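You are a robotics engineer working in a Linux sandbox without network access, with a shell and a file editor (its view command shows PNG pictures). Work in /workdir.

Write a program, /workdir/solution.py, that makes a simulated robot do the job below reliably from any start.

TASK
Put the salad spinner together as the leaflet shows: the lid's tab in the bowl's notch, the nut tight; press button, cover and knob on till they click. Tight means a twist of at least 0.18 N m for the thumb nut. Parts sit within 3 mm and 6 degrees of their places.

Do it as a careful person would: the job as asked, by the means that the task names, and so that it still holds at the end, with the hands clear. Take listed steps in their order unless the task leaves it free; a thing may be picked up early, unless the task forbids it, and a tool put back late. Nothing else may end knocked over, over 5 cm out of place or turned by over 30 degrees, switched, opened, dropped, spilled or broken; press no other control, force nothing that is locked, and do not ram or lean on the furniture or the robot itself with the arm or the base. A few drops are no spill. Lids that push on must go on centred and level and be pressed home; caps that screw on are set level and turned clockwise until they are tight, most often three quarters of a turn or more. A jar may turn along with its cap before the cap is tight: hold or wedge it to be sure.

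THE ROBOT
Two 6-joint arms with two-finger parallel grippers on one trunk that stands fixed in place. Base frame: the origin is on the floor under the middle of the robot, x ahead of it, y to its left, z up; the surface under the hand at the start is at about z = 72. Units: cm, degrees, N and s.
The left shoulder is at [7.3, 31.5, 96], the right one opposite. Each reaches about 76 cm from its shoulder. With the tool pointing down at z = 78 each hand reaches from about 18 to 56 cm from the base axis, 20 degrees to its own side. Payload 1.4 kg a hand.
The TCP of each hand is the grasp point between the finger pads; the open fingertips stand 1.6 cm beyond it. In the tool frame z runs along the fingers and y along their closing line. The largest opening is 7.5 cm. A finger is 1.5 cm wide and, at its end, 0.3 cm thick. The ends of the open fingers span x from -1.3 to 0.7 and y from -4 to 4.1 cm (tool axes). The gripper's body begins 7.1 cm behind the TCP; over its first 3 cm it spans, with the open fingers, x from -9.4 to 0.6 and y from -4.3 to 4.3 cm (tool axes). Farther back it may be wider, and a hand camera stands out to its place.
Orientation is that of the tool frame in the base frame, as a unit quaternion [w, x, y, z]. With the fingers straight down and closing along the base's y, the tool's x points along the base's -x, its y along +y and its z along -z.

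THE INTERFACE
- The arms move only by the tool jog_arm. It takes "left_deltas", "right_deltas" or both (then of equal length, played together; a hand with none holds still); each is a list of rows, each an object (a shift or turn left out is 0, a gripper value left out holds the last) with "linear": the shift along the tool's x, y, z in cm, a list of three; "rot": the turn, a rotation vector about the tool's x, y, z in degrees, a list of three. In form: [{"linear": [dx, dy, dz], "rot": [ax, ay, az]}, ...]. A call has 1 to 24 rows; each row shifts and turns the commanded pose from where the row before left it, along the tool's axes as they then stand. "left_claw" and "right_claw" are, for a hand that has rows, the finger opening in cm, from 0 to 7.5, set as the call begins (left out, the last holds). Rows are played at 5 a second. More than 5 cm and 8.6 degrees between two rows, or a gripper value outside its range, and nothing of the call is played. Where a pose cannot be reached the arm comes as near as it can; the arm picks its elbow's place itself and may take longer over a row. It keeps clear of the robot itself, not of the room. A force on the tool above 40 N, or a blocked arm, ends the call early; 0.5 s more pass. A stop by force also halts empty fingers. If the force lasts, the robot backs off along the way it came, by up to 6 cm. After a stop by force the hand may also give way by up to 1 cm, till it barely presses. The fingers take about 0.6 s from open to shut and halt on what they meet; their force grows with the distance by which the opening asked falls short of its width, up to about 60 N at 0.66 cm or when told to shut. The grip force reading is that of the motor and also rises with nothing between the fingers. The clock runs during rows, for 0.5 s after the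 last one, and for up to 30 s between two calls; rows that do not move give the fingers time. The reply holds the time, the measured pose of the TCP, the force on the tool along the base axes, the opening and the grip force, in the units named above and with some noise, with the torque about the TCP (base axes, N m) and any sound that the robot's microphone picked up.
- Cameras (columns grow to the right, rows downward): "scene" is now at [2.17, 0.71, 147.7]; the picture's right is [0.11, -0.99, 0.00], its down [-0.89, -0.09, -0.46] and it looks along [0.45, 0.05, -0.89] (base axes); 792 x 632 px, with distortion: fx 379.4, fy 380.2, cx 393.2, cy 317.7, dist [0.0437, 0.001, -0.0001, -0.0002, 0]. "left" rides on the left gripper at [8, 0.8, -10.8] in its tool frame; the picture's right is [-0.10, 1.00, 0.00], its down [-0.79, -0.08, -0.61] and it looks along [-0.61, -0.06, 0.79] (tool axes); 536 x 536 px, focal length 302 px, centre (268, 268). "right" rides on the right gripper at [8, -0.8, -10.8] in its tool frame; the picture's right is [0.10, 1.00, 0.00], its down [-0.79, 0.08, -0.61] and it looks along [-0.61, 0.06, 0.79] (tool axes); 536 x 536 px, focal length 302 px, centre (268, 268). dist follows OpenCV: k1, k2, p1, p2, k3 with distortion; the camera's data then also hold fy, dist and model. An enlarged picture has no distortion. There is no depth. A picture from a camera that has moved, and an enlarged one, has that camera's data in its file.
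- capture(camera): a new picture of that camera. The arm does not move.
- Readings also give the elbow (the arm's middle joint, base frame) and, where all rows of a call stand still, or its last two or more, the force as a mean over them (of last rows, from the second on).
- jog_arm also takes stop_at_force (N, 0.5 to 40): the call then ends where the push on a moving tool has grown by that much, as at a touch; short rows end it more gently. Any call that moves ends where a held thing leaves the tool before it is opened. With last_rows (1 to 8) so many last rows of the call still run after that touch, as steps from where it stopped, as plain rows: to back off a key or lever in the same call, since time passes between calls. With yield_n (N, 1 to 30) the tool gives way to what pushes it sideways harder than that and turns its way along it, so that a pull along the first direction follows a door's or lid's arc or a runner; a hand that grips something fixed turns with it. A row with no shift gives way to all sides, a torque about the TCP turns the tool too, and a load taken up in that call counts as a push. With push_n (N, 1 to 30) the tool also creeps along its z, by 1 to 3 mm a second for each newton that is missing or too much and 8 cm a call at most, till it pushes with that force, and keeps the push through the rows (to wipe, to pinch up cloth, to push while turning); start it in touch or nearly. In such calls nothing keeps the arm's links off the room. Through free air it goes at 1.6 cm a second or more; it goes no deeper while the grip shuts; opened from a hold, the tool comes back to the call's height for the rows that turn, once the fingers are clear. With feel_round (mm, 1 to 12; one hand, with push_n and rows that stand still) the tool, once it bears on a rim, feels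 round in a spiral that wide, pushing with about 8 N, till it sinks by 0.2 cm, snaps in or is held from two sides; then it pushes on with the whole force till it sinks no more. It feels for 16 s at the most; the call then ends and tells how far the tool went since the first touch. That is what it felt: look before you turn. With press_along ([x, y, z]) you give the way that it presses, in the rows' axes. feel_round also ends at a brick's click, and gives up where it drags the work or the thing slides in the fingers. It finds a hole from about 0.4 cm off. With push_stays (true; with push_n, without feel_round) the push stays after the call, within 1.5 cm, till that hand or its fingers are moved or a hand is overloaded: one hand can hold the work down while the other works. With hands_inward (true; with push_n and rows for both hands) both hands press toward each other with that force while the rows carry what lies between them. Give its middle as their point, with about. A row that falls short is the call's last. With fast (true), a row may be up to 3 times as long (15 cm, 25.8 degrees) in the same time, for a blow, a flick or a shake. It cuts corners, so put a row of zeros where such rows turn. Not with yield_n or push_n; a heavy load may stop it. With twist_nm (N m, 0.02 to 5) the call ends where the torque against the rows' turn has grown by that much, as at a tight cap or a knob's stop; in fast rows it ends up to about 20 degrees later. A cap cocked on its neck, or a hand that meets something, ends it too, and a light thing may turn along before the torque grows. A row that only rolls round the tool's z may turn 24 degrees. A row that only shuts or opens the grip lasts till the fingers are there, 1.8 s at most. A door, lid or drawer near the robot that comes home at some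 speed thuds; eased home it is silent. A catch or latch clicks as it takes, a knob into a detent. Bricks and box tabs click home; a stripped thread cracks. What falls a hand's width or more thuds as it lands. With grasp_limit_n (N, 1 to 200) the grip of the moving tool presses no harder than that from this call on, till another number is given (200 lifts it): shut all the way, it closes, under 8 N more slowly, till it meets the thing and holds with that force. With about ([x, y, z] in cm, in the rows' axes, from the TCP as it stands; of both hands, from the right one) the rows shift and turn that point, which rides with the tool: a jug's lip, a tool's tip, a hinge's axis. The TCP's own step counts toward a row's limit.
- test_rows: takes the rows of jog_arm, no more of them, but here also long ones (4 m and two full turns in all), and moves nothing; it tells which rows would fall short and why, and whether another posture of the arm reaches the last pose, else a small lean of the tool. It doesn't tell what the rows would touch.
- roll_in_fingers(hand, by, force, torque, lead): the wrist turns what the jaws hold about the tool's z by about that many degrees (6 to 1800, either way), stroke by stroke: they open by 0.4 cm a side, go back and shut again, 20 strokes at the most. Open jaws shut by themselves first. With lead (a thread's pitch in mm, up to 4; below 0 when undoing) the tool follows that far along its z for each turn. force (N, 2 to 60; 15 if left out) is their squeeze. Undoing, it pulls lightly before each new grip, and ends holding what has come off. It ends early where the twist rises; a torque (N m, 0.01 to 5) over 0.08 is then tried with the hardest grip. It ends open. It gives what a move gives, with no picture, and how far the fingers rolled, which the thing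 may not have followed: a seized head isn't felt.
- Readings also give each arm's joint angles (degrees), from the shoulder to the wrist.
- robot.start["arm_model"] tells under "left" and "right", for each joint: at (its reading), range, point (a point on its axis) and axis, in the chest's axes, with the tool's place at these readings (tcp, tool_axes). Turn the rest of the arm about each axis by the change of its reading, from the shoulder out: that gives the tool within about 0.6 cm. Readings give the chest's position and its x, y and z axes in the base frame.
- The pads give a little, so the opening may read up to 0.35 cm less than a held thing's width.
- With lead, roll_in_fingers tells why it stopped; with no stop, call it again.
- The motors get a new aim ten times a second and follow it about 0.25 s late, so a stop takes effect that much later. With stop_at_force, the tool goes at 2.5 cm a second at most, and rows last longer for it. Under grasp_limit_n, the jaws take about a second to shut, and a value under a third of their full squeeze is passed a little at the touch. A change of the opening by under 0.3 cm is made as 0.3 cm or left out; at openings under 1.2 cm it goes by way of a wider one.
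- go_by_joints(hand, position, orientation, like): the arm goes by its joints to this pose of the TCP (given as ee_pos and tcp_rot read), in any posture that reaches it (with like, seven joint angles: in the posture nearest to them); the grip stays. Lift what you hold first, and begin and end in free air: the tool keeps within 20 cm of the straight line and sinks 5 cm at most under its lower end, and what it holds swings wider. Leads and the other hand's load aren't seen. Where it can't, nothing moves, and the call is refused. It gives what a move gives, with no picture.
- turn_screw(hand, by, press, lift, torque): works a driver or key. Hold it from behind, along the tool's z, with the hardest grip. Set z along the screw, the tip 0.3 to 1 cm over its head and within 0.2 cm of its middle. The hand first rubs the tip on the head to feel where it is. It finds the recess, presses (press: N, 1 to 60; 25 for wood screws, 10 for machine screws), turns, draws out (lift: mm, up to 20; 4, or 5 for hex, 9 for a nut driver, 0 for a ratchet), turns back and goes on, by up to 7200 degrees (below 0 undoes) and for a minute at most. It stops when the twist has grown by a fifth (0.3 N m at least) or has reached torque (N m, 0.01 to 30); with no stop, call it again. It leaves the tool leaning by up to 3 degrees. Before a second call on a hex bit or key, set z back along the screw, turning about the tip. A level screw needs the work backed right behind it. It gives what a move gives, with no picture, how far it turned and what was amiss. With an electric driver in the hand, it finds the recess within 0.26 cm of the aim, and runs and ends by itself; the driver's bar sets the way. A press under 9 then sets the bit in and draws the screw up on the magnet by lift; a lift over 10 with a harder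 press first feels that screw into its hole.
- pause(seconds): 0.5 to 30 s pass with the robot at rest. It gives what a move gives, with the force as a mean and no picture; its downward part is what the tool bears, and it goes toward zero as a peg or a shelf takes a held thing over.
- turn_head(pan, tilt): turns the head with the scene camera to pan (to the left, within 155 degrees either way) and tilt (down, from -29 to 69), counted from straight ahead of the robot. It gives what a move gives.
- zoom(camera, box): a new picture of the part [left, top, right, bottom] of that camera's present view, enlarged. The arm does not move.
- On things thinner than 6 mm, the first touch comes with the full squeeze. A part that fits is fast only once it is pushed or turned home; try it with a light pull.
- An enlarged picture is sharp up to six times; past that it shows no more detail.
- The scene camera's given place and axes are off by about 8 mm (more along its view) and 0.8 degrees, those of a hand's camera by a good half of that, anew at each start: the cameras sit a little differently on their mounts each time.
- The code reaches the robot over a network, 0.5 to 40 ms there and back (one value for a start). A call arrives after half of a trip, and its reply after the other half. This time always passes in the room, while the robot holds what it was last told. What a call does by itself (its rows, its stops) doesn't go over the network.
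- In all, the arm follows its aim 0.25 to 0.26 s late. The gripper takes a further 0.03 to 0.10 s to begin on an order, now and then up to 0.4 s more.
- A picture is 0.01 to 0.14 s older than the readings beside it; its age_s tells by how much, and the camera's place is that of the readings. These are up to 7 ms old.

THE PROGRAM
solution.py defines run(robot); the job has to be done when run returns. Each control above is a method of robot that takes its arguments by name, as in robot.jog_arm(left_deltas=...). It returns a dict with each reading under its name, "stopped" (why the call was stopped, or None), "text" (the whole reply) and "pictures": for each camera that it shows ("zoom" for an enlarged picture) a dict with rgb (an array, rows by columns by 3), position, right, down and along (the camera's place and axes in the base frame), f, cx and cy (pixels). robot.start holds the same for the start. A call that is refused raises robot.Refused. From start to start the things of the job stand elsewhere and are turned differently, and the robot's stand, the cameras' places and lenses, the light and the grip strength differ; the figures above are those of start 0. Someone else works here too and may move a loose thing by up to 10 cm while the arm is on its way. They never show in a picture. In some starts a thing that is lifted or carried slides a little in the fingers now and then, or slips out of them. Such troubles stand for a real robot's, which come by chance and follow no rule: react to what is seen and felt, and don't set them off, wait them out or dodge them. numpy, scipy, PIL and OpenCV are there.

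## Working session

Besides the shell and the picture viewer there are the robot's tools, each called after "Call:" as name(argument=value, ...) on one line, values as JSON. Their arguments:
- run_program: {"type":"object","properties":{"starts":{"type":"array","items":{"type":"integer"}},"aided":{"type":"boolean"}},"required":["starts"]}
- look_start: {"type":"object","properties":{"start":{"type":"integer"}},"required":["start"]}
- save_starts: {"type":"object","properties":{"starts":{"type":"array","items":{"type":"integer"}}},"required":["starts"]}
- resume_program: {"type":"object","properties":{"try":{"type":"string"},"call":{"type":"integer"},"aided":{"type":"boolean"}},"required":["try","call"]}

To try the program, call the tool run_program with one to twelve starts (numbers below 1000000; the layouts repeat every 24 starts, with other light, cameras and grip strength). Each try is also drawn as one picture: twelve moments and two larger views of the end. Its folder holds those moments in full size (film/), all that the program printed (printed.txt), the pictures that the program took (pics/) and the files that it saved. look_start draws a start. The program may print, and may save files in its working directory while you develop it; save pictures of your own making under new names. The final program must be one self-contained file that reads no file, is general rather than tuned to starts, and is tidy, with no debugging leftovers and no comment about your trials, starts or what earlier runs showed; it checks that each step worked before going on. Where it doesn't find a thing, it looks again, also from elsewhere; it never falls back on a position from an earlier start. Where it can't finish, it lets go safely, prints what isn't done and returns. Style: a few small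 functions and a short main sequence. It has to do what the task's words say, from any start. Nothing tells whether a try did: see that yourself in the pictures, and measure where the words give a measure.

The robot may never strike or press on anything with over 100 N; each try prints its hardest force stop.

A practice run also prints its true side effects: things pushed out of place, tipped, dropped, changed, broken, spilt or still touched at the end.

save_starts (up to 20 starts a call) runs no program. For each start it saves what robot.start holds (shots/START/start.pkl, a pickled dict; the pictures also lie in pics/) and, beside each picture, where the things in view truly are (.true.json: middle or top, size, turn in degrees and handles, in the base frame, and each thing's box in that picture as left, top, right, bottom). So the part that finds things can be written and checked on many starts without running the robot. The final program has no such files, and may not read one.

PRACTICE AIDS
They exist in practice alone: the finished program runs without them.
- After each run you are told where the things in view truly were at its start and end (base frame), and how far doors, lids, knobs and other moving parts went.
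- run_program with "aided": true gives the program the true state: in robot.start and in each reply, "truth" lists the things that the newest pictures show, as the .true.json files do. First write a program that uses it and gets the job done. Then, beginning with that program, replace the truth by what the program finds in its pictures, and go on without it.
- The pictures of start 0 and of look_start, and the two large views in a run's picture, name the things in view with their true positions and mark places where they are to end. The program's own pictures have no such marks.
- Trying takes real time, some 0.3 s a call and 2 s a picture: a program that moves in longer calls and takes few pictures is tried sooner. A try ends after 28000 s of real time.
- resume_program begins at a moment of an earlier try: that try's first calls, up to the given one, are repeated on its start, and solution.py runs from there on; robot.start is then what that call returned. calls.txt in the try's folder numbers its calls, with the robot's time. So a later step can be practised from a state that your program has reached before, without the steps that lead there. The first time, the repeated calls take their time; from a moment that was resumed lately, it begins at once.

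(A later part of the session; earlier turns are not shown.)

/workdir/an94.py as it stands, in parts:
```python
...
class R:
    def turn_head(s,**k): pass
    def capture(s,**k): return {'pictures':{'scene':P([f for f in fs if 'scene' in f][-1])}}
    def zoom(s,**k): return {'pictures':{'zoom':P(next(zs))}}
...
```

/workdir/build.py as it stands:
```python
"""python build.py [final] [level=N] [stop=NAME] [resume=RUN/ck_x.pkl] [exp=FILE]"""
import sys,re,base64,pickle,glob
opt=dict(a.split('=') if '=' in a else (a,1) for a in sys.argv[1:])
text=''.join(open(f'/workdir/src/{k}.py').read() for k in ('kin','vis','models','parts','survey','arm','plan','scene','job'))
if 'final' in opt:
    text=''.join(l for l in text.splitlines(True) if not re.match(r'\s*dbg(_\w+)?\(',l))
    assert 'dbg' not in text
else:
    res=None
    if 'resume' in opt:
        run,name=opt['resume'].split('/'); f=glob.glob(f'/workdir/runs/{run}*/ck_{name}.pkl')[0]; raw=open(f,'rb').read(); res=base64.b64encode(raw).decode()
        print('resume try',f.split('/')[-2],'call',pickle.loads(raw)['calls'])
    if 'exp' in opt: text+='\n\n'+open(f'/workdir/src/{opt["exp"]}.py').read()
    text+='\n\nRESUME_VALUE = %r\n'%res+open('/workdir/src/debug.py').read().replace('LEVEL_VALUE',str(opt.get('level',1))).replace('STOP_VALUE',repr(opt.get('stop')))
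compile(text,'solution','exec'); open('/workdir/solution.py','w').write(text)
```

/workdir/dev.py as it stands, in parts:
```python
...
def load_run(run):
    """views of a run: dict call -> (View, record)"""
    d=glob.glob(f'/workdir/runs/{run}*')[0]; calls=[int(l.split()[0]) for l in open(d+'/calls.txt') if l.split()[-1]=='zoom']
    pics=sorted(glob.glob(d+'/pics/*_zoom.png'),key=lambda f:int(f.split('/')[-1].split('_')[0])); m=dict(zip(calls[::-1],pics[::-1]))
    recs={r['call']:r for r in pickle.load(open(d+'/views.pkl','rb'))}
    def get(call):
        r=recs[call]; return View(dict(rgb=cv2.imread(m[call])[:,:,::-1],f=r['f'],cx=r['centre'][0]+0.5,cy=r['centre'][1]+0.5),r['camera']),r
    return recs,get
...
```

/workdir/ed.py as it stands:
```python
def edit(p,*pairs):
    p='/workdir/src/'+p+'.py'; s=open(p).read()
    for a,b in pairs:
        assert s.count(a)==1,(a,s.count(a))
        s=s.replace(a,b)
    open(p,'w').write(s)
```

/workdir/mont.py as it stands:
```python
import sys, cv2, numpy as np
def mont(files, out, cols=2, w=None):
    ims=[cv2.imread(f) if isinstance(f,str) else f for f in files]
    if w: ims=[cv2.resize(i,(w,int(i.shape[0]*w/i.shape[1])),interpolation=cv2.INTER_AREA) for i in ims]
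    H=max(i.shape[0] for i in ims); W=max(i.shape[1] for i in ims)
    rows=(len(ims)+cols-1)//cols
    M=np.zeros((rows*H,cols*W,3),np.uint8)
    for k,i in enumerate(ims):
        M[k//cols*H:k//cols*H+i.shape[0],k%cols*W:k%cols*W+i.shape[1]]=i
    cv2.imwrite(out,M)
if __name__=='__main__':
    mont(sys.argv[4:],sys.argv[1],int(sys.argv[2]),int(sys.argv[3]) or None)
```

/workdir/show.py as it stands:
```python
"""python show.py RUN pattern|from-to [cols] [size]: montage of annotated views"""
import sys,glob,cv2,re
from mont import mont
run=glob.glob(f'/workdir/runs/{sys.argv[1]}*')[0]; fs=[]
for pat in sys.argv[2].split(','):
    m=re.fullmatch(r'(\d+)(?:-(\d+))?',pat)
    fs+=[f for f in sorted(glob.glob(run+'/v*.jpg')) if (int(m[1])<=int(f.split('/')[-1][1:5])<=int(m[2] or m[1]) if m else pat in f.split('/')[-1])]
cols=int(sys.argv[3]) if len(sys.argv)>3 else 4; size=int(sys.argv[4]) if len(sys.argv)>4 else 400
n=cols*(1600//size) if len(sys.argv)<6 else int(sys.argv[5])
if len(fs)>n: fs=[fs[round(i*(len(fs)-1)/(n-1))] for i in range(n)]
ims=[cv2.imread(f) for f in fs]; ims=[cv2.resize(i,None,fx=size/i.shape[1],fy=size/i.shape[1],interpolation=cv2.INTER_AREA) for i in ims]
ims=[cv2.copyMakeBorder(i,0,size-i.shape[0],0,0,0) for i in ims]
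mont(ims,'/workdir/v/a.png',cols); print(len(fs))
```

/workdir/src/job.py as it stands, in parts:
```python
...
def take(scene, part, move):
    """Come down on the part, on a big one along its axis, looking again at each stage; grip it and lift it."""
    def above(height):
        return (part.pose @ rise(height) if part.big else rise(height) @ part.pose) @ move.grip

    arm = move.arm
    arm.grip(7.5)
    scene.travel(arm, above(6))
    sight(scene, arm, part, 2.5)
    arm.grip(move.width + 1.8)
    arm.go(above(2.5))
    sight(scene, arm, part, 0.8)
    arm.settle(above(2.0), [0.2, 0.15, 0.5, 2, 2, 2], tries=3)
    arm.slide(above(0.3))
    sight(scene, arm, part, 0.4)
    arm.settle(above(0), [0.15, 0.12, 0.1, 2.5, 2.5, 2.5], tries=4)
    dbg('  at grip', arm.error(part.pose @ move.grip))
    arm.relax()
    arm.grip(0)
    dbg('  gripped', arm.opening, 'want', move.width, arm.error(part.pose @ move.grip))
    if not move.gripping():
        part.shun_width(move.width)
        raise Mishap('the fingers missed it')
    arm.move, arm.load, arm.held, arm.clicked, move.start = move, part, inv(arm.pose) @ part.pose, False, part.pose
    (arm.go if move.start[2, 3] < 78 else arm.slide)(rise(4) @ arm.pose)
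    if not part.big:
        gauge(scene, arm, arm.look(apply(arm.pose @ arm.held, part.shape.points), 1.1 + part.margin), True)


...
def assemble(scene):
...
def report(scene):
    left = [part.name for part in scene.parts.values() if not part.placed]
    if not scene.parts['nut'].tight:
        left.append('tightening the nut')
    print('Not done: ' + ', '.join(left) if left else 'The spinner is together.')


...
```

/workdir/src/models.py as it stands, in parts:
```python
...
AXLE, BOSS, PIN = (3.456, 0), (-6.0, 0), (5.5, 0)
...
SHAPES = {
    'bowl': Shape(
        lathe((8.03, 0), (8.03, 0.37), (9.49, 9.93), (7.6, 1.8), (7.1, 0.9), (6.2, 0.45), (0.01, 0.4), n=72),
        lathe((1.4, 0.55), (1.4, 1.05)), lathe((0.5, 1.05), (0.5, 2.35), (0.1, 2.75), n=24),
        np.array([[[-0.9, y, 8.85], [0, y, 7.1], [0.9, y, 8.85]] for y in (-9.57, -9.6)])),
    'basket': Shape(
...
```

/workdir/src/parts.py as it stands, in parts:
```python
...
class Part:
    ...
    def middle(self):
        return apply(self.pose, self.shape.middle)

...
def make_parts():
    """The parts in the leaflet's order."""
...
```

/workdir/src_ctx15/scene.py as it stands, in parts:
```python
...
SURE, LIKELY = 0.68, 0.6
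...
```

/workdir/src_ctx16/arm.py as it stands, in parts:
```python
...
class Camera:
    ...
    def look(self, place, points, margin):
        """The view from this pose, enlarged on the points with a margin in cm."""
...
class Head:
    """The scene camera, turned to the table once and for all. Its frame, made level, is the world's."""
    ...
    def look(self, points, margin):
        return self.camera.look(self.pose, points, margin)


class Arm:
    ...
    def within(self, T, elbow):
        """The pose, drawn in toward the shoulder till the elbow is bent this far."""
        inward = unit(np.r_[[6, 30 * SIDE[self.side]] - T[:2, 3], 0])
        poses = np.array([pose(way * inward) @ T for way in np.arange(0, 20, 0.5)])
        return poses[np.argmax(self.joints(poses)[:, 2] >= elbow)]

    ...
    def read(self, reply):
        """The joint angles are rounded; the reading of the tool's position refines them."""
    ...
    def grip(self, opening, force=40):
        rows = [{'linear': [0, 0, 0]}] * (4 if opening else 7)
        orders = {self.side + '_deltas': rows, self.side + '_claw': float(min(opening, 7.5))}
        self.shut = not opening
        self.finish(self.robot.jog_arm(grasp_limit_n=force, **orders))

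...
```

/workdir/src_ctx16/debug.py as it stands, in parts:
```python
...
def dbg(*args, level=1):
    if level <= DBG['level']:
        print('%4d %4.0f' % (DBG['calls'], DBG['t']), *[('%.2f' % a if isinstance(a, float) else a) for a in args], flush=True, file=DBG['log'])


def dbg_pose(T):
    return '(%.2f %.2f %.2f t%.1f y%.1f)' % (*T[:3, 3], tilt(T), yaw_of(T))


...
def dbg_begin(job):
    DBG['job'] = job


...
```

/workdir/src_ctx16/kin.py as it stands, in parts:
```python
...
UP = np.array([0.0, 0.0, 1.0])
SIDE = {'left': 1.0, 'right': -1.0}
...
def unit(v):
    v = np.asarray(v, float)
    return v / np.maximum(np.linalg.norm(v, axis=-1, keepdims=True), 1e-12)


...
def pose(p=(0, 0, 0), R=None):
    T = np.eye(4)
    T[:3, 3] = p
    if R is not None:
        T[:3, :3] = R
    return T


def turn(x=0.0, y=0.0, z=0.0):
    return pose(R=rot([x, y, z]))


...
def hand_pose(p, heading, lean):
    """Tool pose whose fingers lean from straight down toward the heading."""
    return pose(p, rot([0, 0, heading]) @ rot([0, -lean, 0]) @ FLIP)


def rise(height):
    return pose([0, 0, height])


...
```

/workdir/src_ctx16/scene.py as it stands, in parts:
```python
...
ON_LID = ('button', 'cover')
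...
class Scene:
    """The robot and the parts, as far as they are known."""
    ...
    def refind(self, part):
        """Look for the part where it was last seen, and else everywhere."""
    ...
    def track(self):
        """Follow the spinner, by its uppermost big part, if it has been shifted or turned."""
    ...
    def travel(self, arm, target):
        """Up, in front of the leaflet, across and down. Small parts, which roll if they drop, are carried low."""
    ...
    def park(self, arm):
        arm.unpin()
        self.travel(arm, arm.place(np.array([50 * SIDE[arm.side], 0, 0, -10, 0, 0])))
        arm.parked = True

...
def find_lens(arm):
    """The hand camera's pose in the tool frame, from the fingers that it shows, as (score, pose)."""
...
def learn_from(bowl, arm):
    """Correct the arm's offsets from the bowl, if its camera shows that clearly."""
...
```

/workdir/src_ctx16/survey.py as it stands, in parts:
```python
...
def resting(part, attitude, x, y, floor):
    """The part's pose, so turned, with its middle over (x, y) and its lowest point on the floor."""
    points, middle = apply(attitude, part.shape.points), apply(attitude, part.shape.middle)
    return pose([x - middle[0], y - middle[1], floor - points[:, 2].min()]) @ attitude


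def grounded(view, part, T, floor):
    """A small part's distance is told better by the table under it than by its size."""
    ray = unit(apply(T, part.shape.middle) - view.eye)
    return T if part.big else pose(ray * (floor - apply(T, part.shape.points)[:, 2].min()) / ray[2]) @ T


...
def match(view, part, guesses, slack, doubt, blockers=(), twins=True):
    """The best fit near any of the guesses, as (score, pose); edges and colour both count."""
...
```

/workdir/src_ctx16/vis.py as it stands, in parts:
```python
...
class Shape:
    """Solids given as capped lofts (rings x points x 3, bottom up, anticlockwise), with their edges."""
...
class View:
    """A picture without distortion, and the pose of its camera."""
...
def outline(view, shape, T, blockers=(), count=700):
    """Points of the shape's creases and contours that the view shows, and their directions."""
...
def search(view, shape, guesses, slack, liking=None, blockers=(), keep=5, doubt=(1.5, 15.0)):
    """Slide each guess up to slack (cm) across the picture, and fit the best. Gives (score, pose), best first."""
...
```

```bash
cd /workdir && python - <<'E'
from ed import edit
edit('job',("""    if not part.placed:
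        part.pose = T
    elif part.name in ('small gear', 'large gear'):
""","""    if score > 0.4 and not part.placed:
        part.pose = T
    elif part.placed and part.name in ('small gear', 'large gear'):
"""))
E
cat > src/exp_nut.py <<'E'
def run(robot):
    start = dict(robot.start)
    start['pictures'] = {k: robot.capture(camera=k)['pictures'][k] for k in ('left', 'right', 'scene')}
    robot.start = start
    scene = Scene(robot)
    dbg_begin(scene)
    scene.head = Head(robot)
    scene.head.pose = np.array([[0.000368, -0.84252, 0.538666, 2.98], [-0.999962, -0.005008, -0.007151, 0.01], [0.008723, -0.538642, -0.842489, 147.64884], [0.0, 0.0, 0.0, 1.0]])
    scene.facing = -90.8
    scene.bowl.pose = pose((54.3, -11.9, 72)) @ turn(z=-90)
    for part in scene.parts.values():
        if part.mate:
            part.pose = scene.parts[part.mate].pose @ pose(part.seat)
            part.placed = part.name not in ('nut', 'knob')
        if part.name in ON_LID:
            scene.lid.shape = Shape(*scene.lid.shape.lofts, *[piece + part.seat for piece in part.shape.lofts])
    scene.parts['nut'].fast = True
    scene.parts['knob'].pose = resting(scene.parts['knob'], turn(y=86), 55.5, 29.5, 72.4)
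    for part in scene.parts.values():
        part.keep = part.shape
    scene.track()
    scene.track()
    for arm in scene.arms:
        before = scene.lid.pose
        way = unit(np.r_[before[:2, 3] - [6, 30 * SIDE[arm.side]], 0])
        heading, best = np.degrees(np.arctan2(way[1], way[0])), (0, arm.lens)
        for back, height, lean, swing in ((12, 18, 10, 0), (6, 16, 25, 15), (4, 14, 35, -15)):
            scene.travel(arm, arm.within(hand_pose(before[:3, 3] + height * UP - back * way, heading + swing, lean), -35))
            best = max(best, find_lens(arm), key=first)
            arm.lens = best[1]
            learn_from(scene.lid, arm)
        scene.park(arm)
    for part in scene.parts.values():
        if part.name in ON_LID:
            part.shape = SHAPES[part.name]
    scene.lid.shape = SHAPES['lid']
    try:
        assemble(scene)
    except Failure as trouble:
        print(trouble)
    report(scene)
E
python build.py exp=exp_nut && sed -n 625,629p runs/077_start230/calls.txt
```

```text
625 657.6 s zoom
626 663.8 s jog_arm
627 664.6 s go_by_joints
628 664.6 s zoom
629 667.6 s zoom
```

Call:
resume_program(try="077_start230", call=627)

```text
start 230: the program ran to its end; ended at 1042 s after 262 calls; force stops 0; side effects: sp nut on the floor; picture: runs/078_start230/film.png
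truly, at the start (base frame, cm): spinner basket middle [57.0, -33.0, 76.5], turned -90.0 degrees; drive plate middle [56.7, -54.3, 75.2], turned -173.0 degrees; spinner lid middle [55.8, 13.3, 76.0], turned -88.0 degrees; bearing bush middle [46.1, 29.3, 73.5], turned 57.0 degrees; small gear middle [39.5, 9.1, 73.6], turned 77.0 degrees; large gear middle [36.5, 22.4, 74.6], turned 3.0 degrees; crank arm middle [38.3, -44.7, 74.1], turned -178.0 degrees; brake button middle [39.4, 31.3, 74.0], turned -154.0 degrees; gear cover middle [36.1, -30.7, 74.2], turned -1.0 degrees; thumb nut middle [42.0, -49.5, 73.5], turned 142.0 degrees; crank knob middle [55.4, 29.3, 74.0], turned -179.0 degrees; spinner bowl middle [55.0, -12.0, 76.9], turned -90.0 degrees; right drying board middle [52.5, -43.0, 72.4], turned -90.0 degrees; left drying board middle [51.3, 18.1, 72.4], turned -88.0 degrees
truly, at the end (base frame, cm): spinner basket middle [55.0, -12.0, 76.6], turned -62.0 degrees; spinner lid middle [54.7, -12.1, 84.4], turned -89.0 degrees; crank arm middle [54.6, -18.5, 86.8], turned -94.0 degrees; brake button middle [54.8, -6.1, 83.5], turned 175.0 degrees; gear cover middle [54.9, -14.1, 83.8], turned -90.0 degrees; crank knob middle [55.3, 29.7, 74.0], turned 104.0 degrees; right drying board middle [52.5, -43.0, 72.4], turned -90.0 degrees
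The nut: it is not where it was. Trying again.
The nut: it is not where it was. Trying again.
The nut: the fingers missed it. Trying again.
The nut: the fingers missed it. Trying again.
The nut: the fingers missed it. Trying again.
The nut: the fingers missed it. Trying again.
the nut is nowhere to be seen
Not done: nut, knob, tightening the nut
real time 602 s, cpu 159 s, calls 262
```

```bash
cd /workdir && cut -c1-200 runs/078_start230/log.txt | sed -n 1,140p; python show.py 078 0-9999 6 260 48
```

```text
   1    0    REPLY capture ['taken']
   2    0    REPLY capture ['taken']
   3    0    REPLY capture ['taken']
   5  668    REPLY capture ['taken']
   6  668   track lid 0.86 [ 0.19 -0.06 -0.   -0.01  0.04  0.87]
   6  668   crank 0.82 (54.52 -15.30 86.06 t8.7 y-89.4) [0.11 0.32 8.7 ]
   7  668   track lid 0.86 [-0.    0.   -0.    0.01  0.03 -0.01]
   7  668   crank 0.81 (54.53 -15.30 86.05 t8.7 y-89.5) [0.11 0.31 8.68]
  10  682   lens 0.20 [-0.06  1.73 -0.03 -0.    0.   -0.  ]
  11  682   bowl 0.50 (53.08 -14.55 82.65 t1.6 y-90.2)
  11  682    learn left error [ 1.41  2.6  -0.36  1.5   0.44] offsets [ 1.04 -0.08 -0.03  1.39  0.96  0.57  0.79  0.51  0.15]
  14  685   lens 0.49 [ 0.5   0.22  0.32  0.03  0.02 -0.  ]
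  15  685   bowl 0.75 (54.89 -12.47 82.57 t0.4 y-88.7)
  15  685    learn left error [-0.37  0.51 -0.3  -0.24 -0.26] offsets [ 1.62  0.16  0.68  0.41  0.98  0.61 -0.06  0.52  0.35]
  18  689   lens 0.53 [ 0.05  0.02 -0.07  0.04  0.02 -0.01]
  19  689   bowl 0.79 (54.39 -11.22 82.66 t0.9 y-87.4)
  19  689    learn left error [-0.01 -0.61 -0.42  0.28  0.52] offsets [ 0.78  0.17  0.11  1.28  1.08  1.03  0.61  0.62 -0.09]
  25  702   lens 0.35 [-0.07 -1.74  0.17 -0.    0.    0.02]
  26  702   bowl 0.62 (54.43 -9.82 82.96 t1.2 y-87.1)
  26  702    learn right error [ 0.05 -2.14 -0.67  0.    1.17] offsets [-1.09  0.24  0.41  0.45  0.32 -0.45  0.3  -1.15 -0.11]
  29  705   lens 0.47 [-0.05  0.02  0.08 -0.04  0.01  0.04]
  30  705   bowl 0.66 (53.78 -12.50 82.27 t0.2 y-88.7)
  30  705    learn right error [0.72 0.53 0.01 0.2  0.02] offsets [-0.62  0.31 -0.76  1.34  0.49 -0.37  0.91 -1.26 -0.55]
  33  708   lens 0.48 [ 0.09 -0.03 -0.15 -0.02  0.01 -0.01]
  34  708   bowl 0.68 (55.56 -11.48 82.19 t0.5 y-87.8)
  34  708    learn right error [-0.87 -0.34  0.05  0.45  0.39] offsets [-0.53  0.22  1.4  -0.46  0.71 -0.55  0.58 -1.6   0.37]
  37  715   track lid 0.86 [ 0.   -0.   -0.    0.01  0.03  0.01]
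  37  715   crank 0.81 (54.52 -15.30 86.06 t8.8 y-89.3) [0.11 0.32 8.83]
  38  715   refind nut 0.78 (55.56 -15.44 84.62 t5.3 y-91.8)
  38  715   swivel False 0 0 (54.48 -11.96 82.29 t0.0 y-90.8)
  38  715   plan nut right home cost 0.02 q [ 21.01  42.51 -24.77 -39.3   -0.3    8.7 ] [ 19.38  40.11 -19.42 -46.83  -1.97  -2.15] grip [ 0.21 -0.37  1.84]
  42  728   sight nut 0.42 (54.68 -15.44 85.20 t6.7 y-90.9) [ 1.45 -0.67 -2.19 -2.22 -1.8   0.26]
  42  728   MISHAP nut it is not where it was
  45  736   track lid 0.85 [ 0.    0.   -0.    0.01  0.03 -0.01]
  45  736   crank 0.80 (54.53 -15.30 86.05 t8.7 y-89.4) [0.11 0.31 8.73]
  46  736   refind nut 0.77 (55.17 -15.43 85.10 t6.2 y-94.2)
  46  736   swivel False 0 0 (54.48 -11.96 82.29 t0.0 y-90.8)
  46  736   plan nut right home cost 0.26 q [ 23.63  44.61 -28.33 -35.17 -15.65 -23.38] [ 19.29  45.97 -30.59 -36.52  -1.7   -2.17] grip [-0.   -0.3   1.87]
  50  748   sight nut 0.47 (58.03 -15.20 82.88 t3.7 y-95.3) [ 4.8  -0.34 -4.52  2.93  3.93 -0.31]
  54  755   sight nut 0.41 (57.53 -15.35 83.78 t10.9 y-99.1) [-0.49 -0.14  0.9   8.35  7.47 -0.7 ]
  54  755   MISHAP nut it is not where it was
  58  764   track lid 0.82 [-0.07  0.01 -0.   -0.    0.04 -0.3 ]
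  58  764   crank 0.84 (54.46 -15.48 86.34 t18.0 y-94.6) [ 0.08  0.6  18.01]
  59  764   refind nut 0.06 (57.01 -14.90 83.94 t3.7 y-94.3)
  61  764   find nut [ 26.7 -28.2  73.2] 0.88 (27.45 -29.14 71.99 t177.3 y-102.8)
  61  764   swivel False 0 0 (54.42 -11.94 82.29 t0.0 y-90.8)
  62  764   plan nut right to (32.49 -25.49 74.38 t105.0 y-45.0) cost 6.93 q [  5.02  55.72   9.09 -29.45   3.83  -2.  ] [ 29.73  20.35  56.92 -91.31 -38.92 -69.18] grip [-0.93  0.   -0.53]
  66  780   sight nut 0.90 (26.87 -28.33 73.21 t177.4 y-170.8) [ 0.05  0.07 -0.75  0.41 -1.5  -0.07]
  70  785   sight nut 0.64 (26.86 -28.34 73.46 t176.4 y-133.8) [-0.   -0.01  0.25  0.8   1.17  0.05]
  74  787   sight nut 0.65 (26.60 -28.42 73.49 t177.9 y137.6) [-0.26 -0.07  0.03 -1.4  -2.15 -0.09]
  78  791   at grip [ 0.83  0.02 -1.13  0.18 -5.13  0.36]
  80  795   gripped 0.00 want 2.60 [ 0.85  0.06 -1.31  0.24 -5.3   0.38]
  80  795   MISHAP nut the fingers missed it
  87  804   track lid 0.84 [-0.   -0.   -0.    0.    0.04  0.  ]
  87  804   crank 0.84 (54.29 -15.43 86.53 t18.3 y-94.2) [ 0.16  0.79 18.31]
  88  804   refind nut 0.90 (25.89 -28.00 72.40 t177.3 y-103.1)
  88  804   swivel False 0 0 (54.42 -11.94 82.29 t0.0 y-90.8)
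  89  804   plan nut right to (32.49 -25.49 74.38 t105.0 y-0.0) cost 7.02 q [ 24.12  51.37  17.21 -35.65  -8.53  16.55] [ 29.73  20.35  56.92 -91.31 -38.92 -69.18] grip [-0.66  0.66 -0.53]
  94  821   sight nut 0.84 (24.25 -28.10 73.51 t177.8 y-97.5) [-1.17 -0.67 -0.44 -0.42 -0.18  0.  ]
  98  825   sight nut 0.65 (24.24 -28.17 73.56 t177.2 y-70.3) [-0.01 -0.07  0.05  0.01  0.82  0.02]
 101  827   sight nut 0.63 (24.05 -28.52 73.59 t177.1 y-80.5) [-0.19 -0.35  0.03  0.2  -0.12 -0.01]
 105  831   at grip [ 0.62  0.13 -1.12  1.49 -3.82 -1.25]
 107  835   gripped 0.00 want 2.60 [ 0.65  0.16 -1.28  1.62 -4.07 -1.39]
 107  835   MISHAP nut the fingers missed it
 115  846   track lid 0.84 [ 0.    0.   -0.   -0.    0.04 -0.01]
 115  846   crank 0.84 (54.30 -15.43 86.53 t18.3 y-94.2) [ 0.16  0.79 18.33]
 116  846   refind nut 0.91 (24.61 -28.45 71.74 t177.4 y-105.2)
 116  846   swivel False 0 0 (54.42 -11.94 82.29 t0.0 y-90.8)
 117  846   plan nut right to (32.49 -25.49 74.37 t105.0 y-75.0) cost 7.11 q [ -7.3   49.68  24.52 -40.92  14.82 -19.25] [ 29.73  20.36  56.92 -91.32 -38.92 -69.18] grip [-0.81 -0.47 -0.53]
 121  859   sight nut 0.88 (25.03 -27.73 73.27 t177.8 y-65.2) [ 1.04 -0.1  -0.68 -0.83  0.32  0.03]
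 125  863   sight nut 0.63 (24.97 -27.87 73.59 t178.8 y64.5) [-0.06 -0.14  0.32 -0.64 -2.81 -0.04]
 129  866   sight nut 0.66 (24.62 -27.78 73.63 t178.6 y123.4) [-0.35  0.09  0.03  0.62  0.3   0.01]
 133  869   at grip [ 0.77 -0.05 -1.02 -0.3  -3.83  0.19]
 135  873   gripped 0.00 want 2.60 [ 0.86 -0.13 -1.23 -0.38 -4.26  0.05]
 135  873   MISHAP nut the fingers missed it
 142  881   track lid 0.84 [ 0.    0.   -0.    0.01  0.04  0.01]
 142  881   crank 0.84 (54.30 -15.43 86.53 t18.3 y-94.2) [ 0.16  0.79 18.32]
 143  881   refind nut 0.90 (23.59 -26.63 72.23 t177.5 y-116.3)
 143  881   swivel False 0 0 (54.42 -11.94 82.29 t0.0 y-90.8)
 144  881   plan nut right to (32.48 -25.48 74.30 t100.0 y30.0) cost 6.95 q [ 42.22  49.75  25.97 -41.55 -16.89  24.97] [ 29.74  20.47  56.93 -91.42 -38.92 -69.2 ] grip [-0.26  0.98 -0.45]
 149  897   sight nut 0.79 (21.38 -27.62 73.47 t177.5 y-144.8) [-1.74 -1.58 -0.48  0.31 -0.53 -0.03]
 153  901   sight nut 0.60 (21.42 -27.53 73.79 t178.8 y16.5) [ 0.03  0.09  0.32 -2.57  0.54  0.05]
 158  905   sight nut 0.60 (21.30 -28.03 73.71 t177.5 y-85.2) [-0.11 -0.5  -0.08  1.87  0.51 -0.04]
 162  908   at grip [ 0.66  0.35 -1.17  1.79 -4.4  -0.86]
 164  912    REPLY jog_arm ['heard: thud']
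 164  912   gripped 0.00 want 2.60 [ 0.55  0.4  -1.15  1.81 -4.17 -0.88]
 164  912   MISHAP nut the fingers missed it
 172  924   track lid 0.85 [-0.   -0.   -0.   -0.    0.04 -0.01]
 172  924   crank 0.83 (54.46 -15.48 86.34 t18.0 y-94.6) [ 0.08  0.6  18.  ]
 173  924   refind nut 0.10 (21.02 -29.95 73.47 t171.9 y-7.8)
 175  924   find nut [66.  52.5 73.2] 0.37 (64.67 51.10 77.61 t89.8 y128.5)
 176  924   find nut [65.7 45.9 73.2] 0.17 (64.51 45.46 73.76 t92.1 y2.4)
 177  924   find nut [65.7 73.2 73.2] 0.42 (62.27 71.47 75.05 t89.9 y-39.8)
 178  924   find nut [ 66.  -78.   73.2] 0.37 (69.67 -84.71 67.98 t29.7 y-2.1)
 179  924   find nut [ 58.8 -74.4  73.2] 0.26 (59.96 -74.19 74.07 t30.9 y-4.4)
 180  924   find nut [60.  75.3 73.2] 0.36 (61.07 75.99 73.69 t92.8 y-34.0)
 181  924   find nut [ 70.8 -74.4  73.2] 0.29 (69.09 -73.35 72.44 t41.7 y-0.7)
 182  924   find nut [54.9 28.5 73.2] 0.44 (54.48 30.09 73.88 t101.6 y-93.1)
 184  924   find nut [66.  52.5 73.2] 0.35 (67.35 53.24 74.44 t90.7 y130.8)
 185  924   find nut [65.7 72.9 73.2] 0.47 (63.45 72.73 72.96 t90.1 y-43.3)
 186  924   find nut [66.  45.9 73.2] 0.27 (65.15 45.28 73.40 t48.0 y0.6)
 187  924   find nut [ 66.3 -78.   73.2] 0.37 (69.90 -84.85 67.81 t29.9 y-2.2)
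 188  924   find nut [ 58.8 -74.4  73.2] 0.22 (58.94 -72.87 75.68 t26.1 y-0.7)
 189  924   find nut [60.  75.3 73.2] 0.36 (60.28 74.96 74.47 t92.8 y-33.9)
 190  924   find nut [ 70.8 -74.4  73.2] 0.30 (69.31 -73.25 72.54 t41.3 y2.5)
 191  924   find nut [54.9 28.5 73.2] 0.42 (54.52 30.10 73.83 t100.6 y-90.2)
 195  952   find nut [36.  55.2 73.2] 0.46 (33.18 55.97 72.62 t82.1 y0.2)
 196  952   find nut [44.1 63.9 73.2] 0.14 (45.69 62.54 74.29 t23.9 y3.0)
 197  952   find nut [54.3 46.5 73.2] 0.48 (54.87 45.28 70.45 t87.2 y96.2)
 198  952   find nut [47.4 75.  73.2] 0.13 (47.95 73.98 73.54 t37.4 y-1.1)
 199  952   find nut [49.8 45.3 73.2] 0.44 (51.19 44.69 74.86 t87.3 y94.5)
 200  952   find nut [48.3 77.7 73.2] 0.16 (49.39 76.60 74.27 t34.9 y0.9)
 201  952   find nut [64.5 72.9 73.2] 0.25 (65.17 72.88 74.75 t83.4 y108.7)
 202  952   find nut [68.1 75.  73.2] 0.40 (66.27 74.67 74.46 t33.3 y-0.4)
 206  965   find nut [45.3 20.4 73.2] 0.55 (46.08 22.06 74.45 t83.5 y-96.0)
 207  965   find nut [48.6 45.6 73.2] 0.20 (49.39 45.73 71.75 t95.9 y5.3)
 208  965   find nut [30.9 46.2 73.2] 0.51 (29.11 45.15 72.77 t79.6 y0.6)
 209  965   find nut [45.3 60.9 73.2] 0.16 (46.93 60.03 74.21 t37.6 y-6.0)
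 210  965   find nut [45.6 33.9 73.2] 0.35 (45.38 34.70 74.05 t85.0 y-62.9)
 211  965   find nut [51.6 -4.2 73.2] 0.35 (50.65 -5.08 71.40 t37.1 y0.3)
 212  965   find nut [34.2 53.7 73.2] 0.44 (32.68 49.92 76.34 t72.5 y1.3)
 213  965   find nut [48.9 63.6 73.2] 0.32 (50.48 62.45 74.64 t89.5 y139.4)
 217  978   find nut [ 54.6 -76.8  73.2] 0.31 (55.37 -78.53 73.59 t1.6 y-0.3)
 218  978   find nut [ 65.1 -74.7  73.2] 0.33 (65.19 -71.57 72.93 t31.0 y1.5)
 219  978   find nut [41.7 -4.5 73.2] 0.46 (42.37 -5.09 74.46 t97.7 y-152.2)
 220  978   find nut [48.3  6.9 73.2] 0.46 (47.45 6.07 73.69 t85.7 y60.9)
 221  978   find nut [ 39.3 -23.1  73.2] 0.43 (40.74 -25.49 69.05 t43.3 y0.4)
 222  978   find nut [51.3 -4.2 73.2] 0.26 (51.09 -3.19 73.08 t38.1 y-3.6)
 223  978   find nut [53.4 27.9 73.2] 0.40 (54.34 29.59 73.20 t94.2 y-178.9)
 229  995   find nut [ 51.  -48.   73.2] 0.35 (53.01 -48.75 71.64 t92.5 y91.8)
 230  995   find nut [ 55.5 -78.   73.2] 0.33 (55.60 -79.09 73.56 t27.6 y0.0)
 231  995   find nut [ 48.3 -52.8  73.2] 0.43 (49.96 -52.71 67.58 t89.9 y-117.4)
 232  995   find nut [ 23.1 -45.9  73.2] 0.24 (23.74 -46.89 75.41 t90.7 y-178.3)
 233  995   find nut [ 46.2 -74.1  73.2] 0.21 (46.63 -71.92 73.40 t42.2 y-3.7)
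 234  995   find nut [ 23.4 -57.6  73.2] 0.43 (23.39 -57.86 71.88 t83.3 y-179.0)
 235  995   find nut [ 23.1 -54.3  73.2] 0.43 (23.65 -55.85 74.07 t83.3 y-178.2)
 236  995   find nut [ 67.2 -55.2  73.2] 0.47 (66.51 -56.45 74.00 t87.8 y61.4)
 240 1009   find nut [ 47.7 -28.5  73.2] 0.53 (47.83 -27.52 70.33 t90.7 y-88.4)
 241 1009   find nut [ 51.9 -29.4  73.2] 0.28 (51.21 -28.47 71.37 t94.3 y-112.8)
 242 1009   find nut [ 46.8 -22.8  73.2] 0.52 (45.50 -22.05 77.00 t81.3 y-63.6)
48
```

View /workdir/v/a.png

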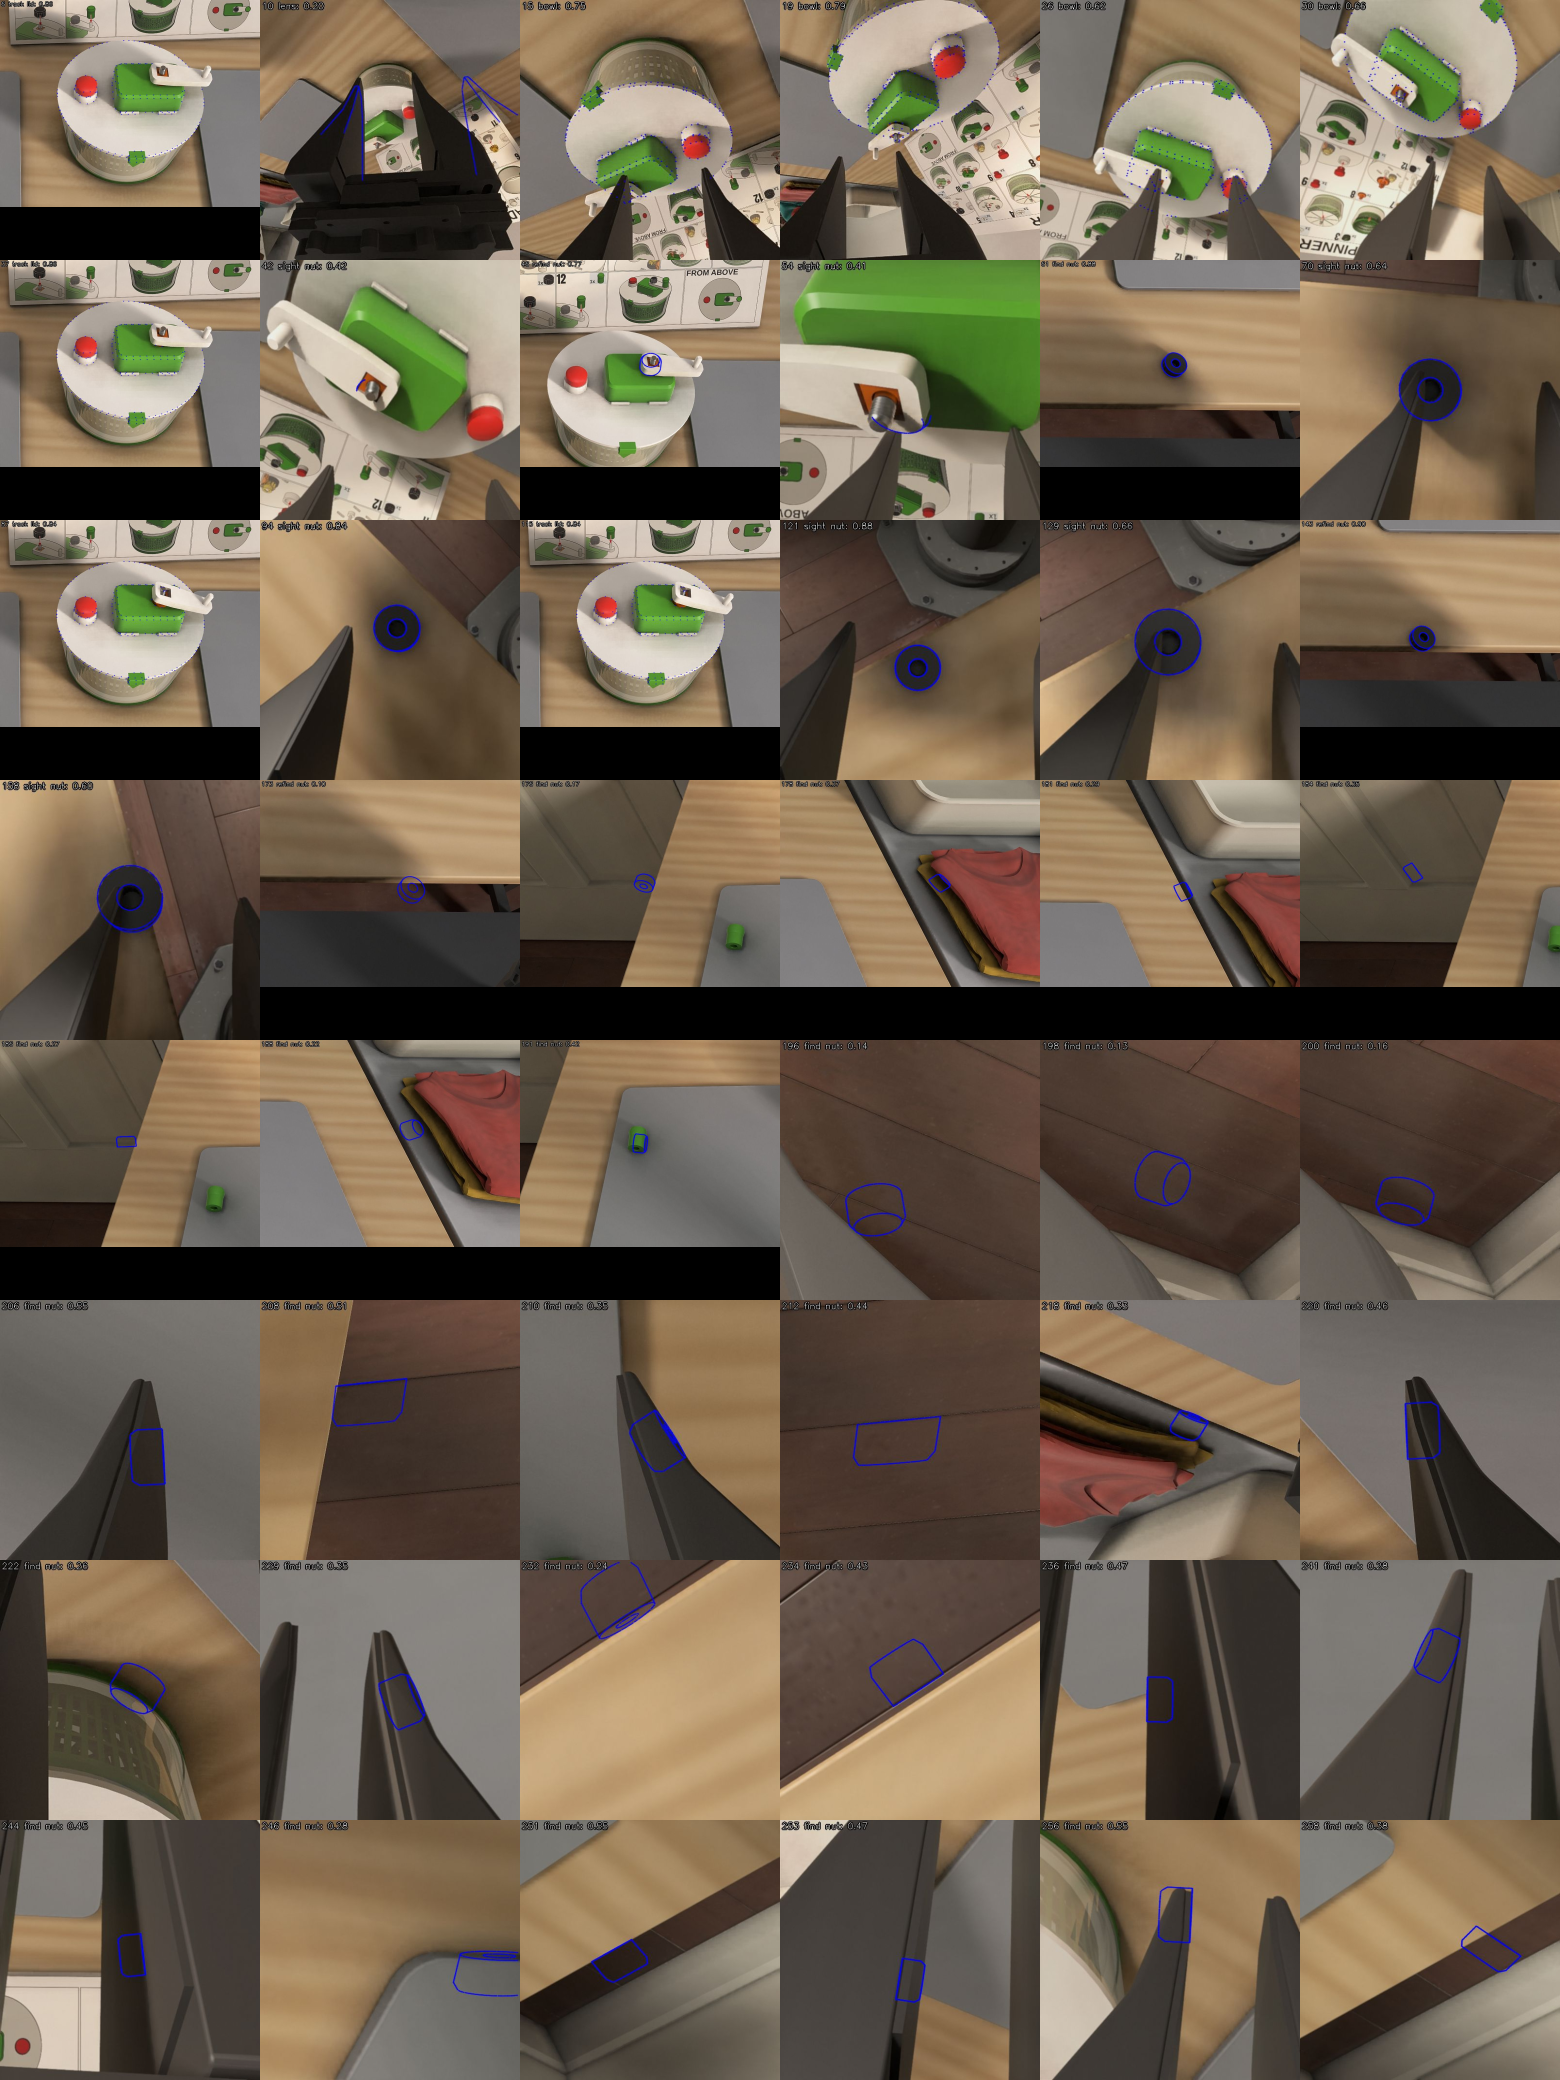

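```bash
cd /workdir && python - <<'E'
import re
print(re.search(r'    def refind.*?enough=SURE\)',open('src/scene.py').read(),re.S)[0])
from dev import *
recs,get=load_run('078')
parts=make_parts()
L=pose((54.48,-11.96,82.29))@turn(z=-90.8); sh=parts['lid'].shape
for k in ('button','cover'): sh=Shape(*sh.lofts,*[p+parts[k].seat for p in parts[k].shape.lofts])
C=L@pose((*AXLE,3.45))@rise(0.32)@turn(y=8.7)
for c in (38,46):
    r=recs[c]; v=View(dict(rgb=np.zeros((632,792,3),np.uint8),f=r['f'],cx=r['centre'][0]+.5,cy=r['centre'][1]+.5),r['camera']); T=r['items'][0][1]
    print(len(outline(v,SHAPES['nut'],T,[(sh,L),(SHAPES['crank'],C)])[0]),len(outline(v,SHAPES['nut'],T)[0]))
# shares of the seated parts as the scene camera shows them
P={'bowl':L@rise(-10.29)}
for n,p in parts.items():
    if p.mate: P[n]=P[p.mate]@pose(p.seat)
done=[]
for n in list(parts)[3:]:
    if n!='lid': print(n,len(outline(v,SHAPES[n],P[n],[(SHAPES[k],P[k]) for k in done+['drive plate']])[0])/len(outline(v,SHAPES[n],P[n])[0]))
    done.append(n)
E
```

```text
    def refind(self, part):
        """Look for the part where it was last seen, and else everywhere."""
        view = self.head.look([part.middle()], part.shape.radius + 4)
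        score, T = match(view, part, [part.pose], 2.0, (0.5, 8), self.blockers(part), False)
        dbg('  refind', part.name, score, dbg_pose(T))
        dbg_view('refind %s: %.2f' % (part.name, score), view, [(part.shape, T)])
        floor = part.points()[:, 2].min()
        if score > SURE:
            part.pose = grounded(view, part, T, floor if floor > 77 else TABLE + 0.4)
        else:
            self.find(part, enough=SURE)
95 520
81 522
bush 0.9032258064516129
small gear 1.0
large gear 0.9428571428571428
button 0.8208333333333333
cover 0.9052863436123348
crank 0.9814126394052045
nut 1.0
knob 1.0
```

```bash
cd /workdir && python - <<'E'
from ed import edit
edit('scene',('''        """Look for the part where it was last seen, and else everywhere."""
        view = self.head.look([part.middle()], part.shape.radius + 4)
        score, T = match(view, part, [part.pose], 2.0, (0.5, 8), self.blockers(part), False)
''','''        """Look for the part where it was last seen, and else everywhere. A fit that is mostly hidden tells nothing."""
        view, blockers = self.head.look([part.middle()], part.shape.radius + 4), self.blockers(part)
        score, T = match(view, part, [part.pose], 2.0, (0.5, 8), blockers, False)
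        shown, whole = (len(outline(view, part.shape, T, things)[0]) for things in (blockers, ()))
'''),("""        if score > SURE:
            part.pose = grounded(view, part, T, floor if""","""        if score > SURE and shown > 0.4 * whole:
            part.pose = grounded(view, part, T, floor if"""),
("dbg('  refind', part.name, score, dbg_pose(T))","dbg('  refind', part.name, score, dbg_pose(T), 'shown', shown / max(whole, 1))"))
edit('exp_nut',("        before = scene.lid.pose\n","        arm.grip(7.5)\n        before = scene.lid.pose\n"))
E
python build.py exp=exp_nut
```

```text
(no output)
```

Call:
resume_program(try="077_start230", call=627)

```text
start 230: the program ran to its end; ended at 1653 s after 624 calls; force stops 0; side effects: none; picture: runs/079_start230/film.png
truly, at the start (base frame, cm): spinner basket middle [57.0, -33.0, 76.5], turned -90.0 degrees; drive plate middle [56.7, -54.3, 75.2], turned -173.0 degrees; spinner lid middle [55.8, 13.3, 76.0], turned -88.0 degrees; bearing bush middle [46.1, 29.3, 73.5], turned 57.0 degrees; small gear middle [39.5, 9.1, 73.6], turned 77.0 degrees; large gear middle [36.5, 22.4, 74.6], turned 3.0 degrees; crank arm middle [38.3, -44.7, 74.1], turned -178.0 degrees; brake button middle [39.4, 31.3, 74.0], turned -154.0 degrees; gear cover middle [36.1, -30.7, 74.2], turned -1.0 degrees; thumb nut middle [42.0, -49.5, 73.5], turned 142.0 degrees; crank knob middle [55.4, 29.3, 74.0], turned -179.0 degrees; spinner bowl middle [55.0, -12.0, 76.9], turned -90.0 degrees; right drying board middle [52.5, -43.0, 72.4], turned -90.0 degrees; left drying board middle [51.3, 18.1, 72.4], turned -88.0 degrees
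truly, at the end (base frame, cm): spinner basket middle [54.6, -12.3, 76.6], turned -64.0 degrees; spinner lid middle [54.4, -12.4, 84.4], turned -92.0 degrees; crank arm middle [53.8, -18.4, 87.0], turned -105.0 degrees; brake button middle [54.8, -6.4, 83.5], turned 172.0 degrees; gear cover middle [54.5, -14.4, 83.8], turned -93.0 degrees; thumb nut middle [54.4, -15.8, 87.3], turned -68.0 degrees; crank knob middle [53.1, -21.2, 88.3], turned -31.0 degrees; right drying board middle [52.5, -43.0, 72.4], turned -90.0 degrees
The spinner is together.
real time 1067 s, cpu 119 s, calls 624
```

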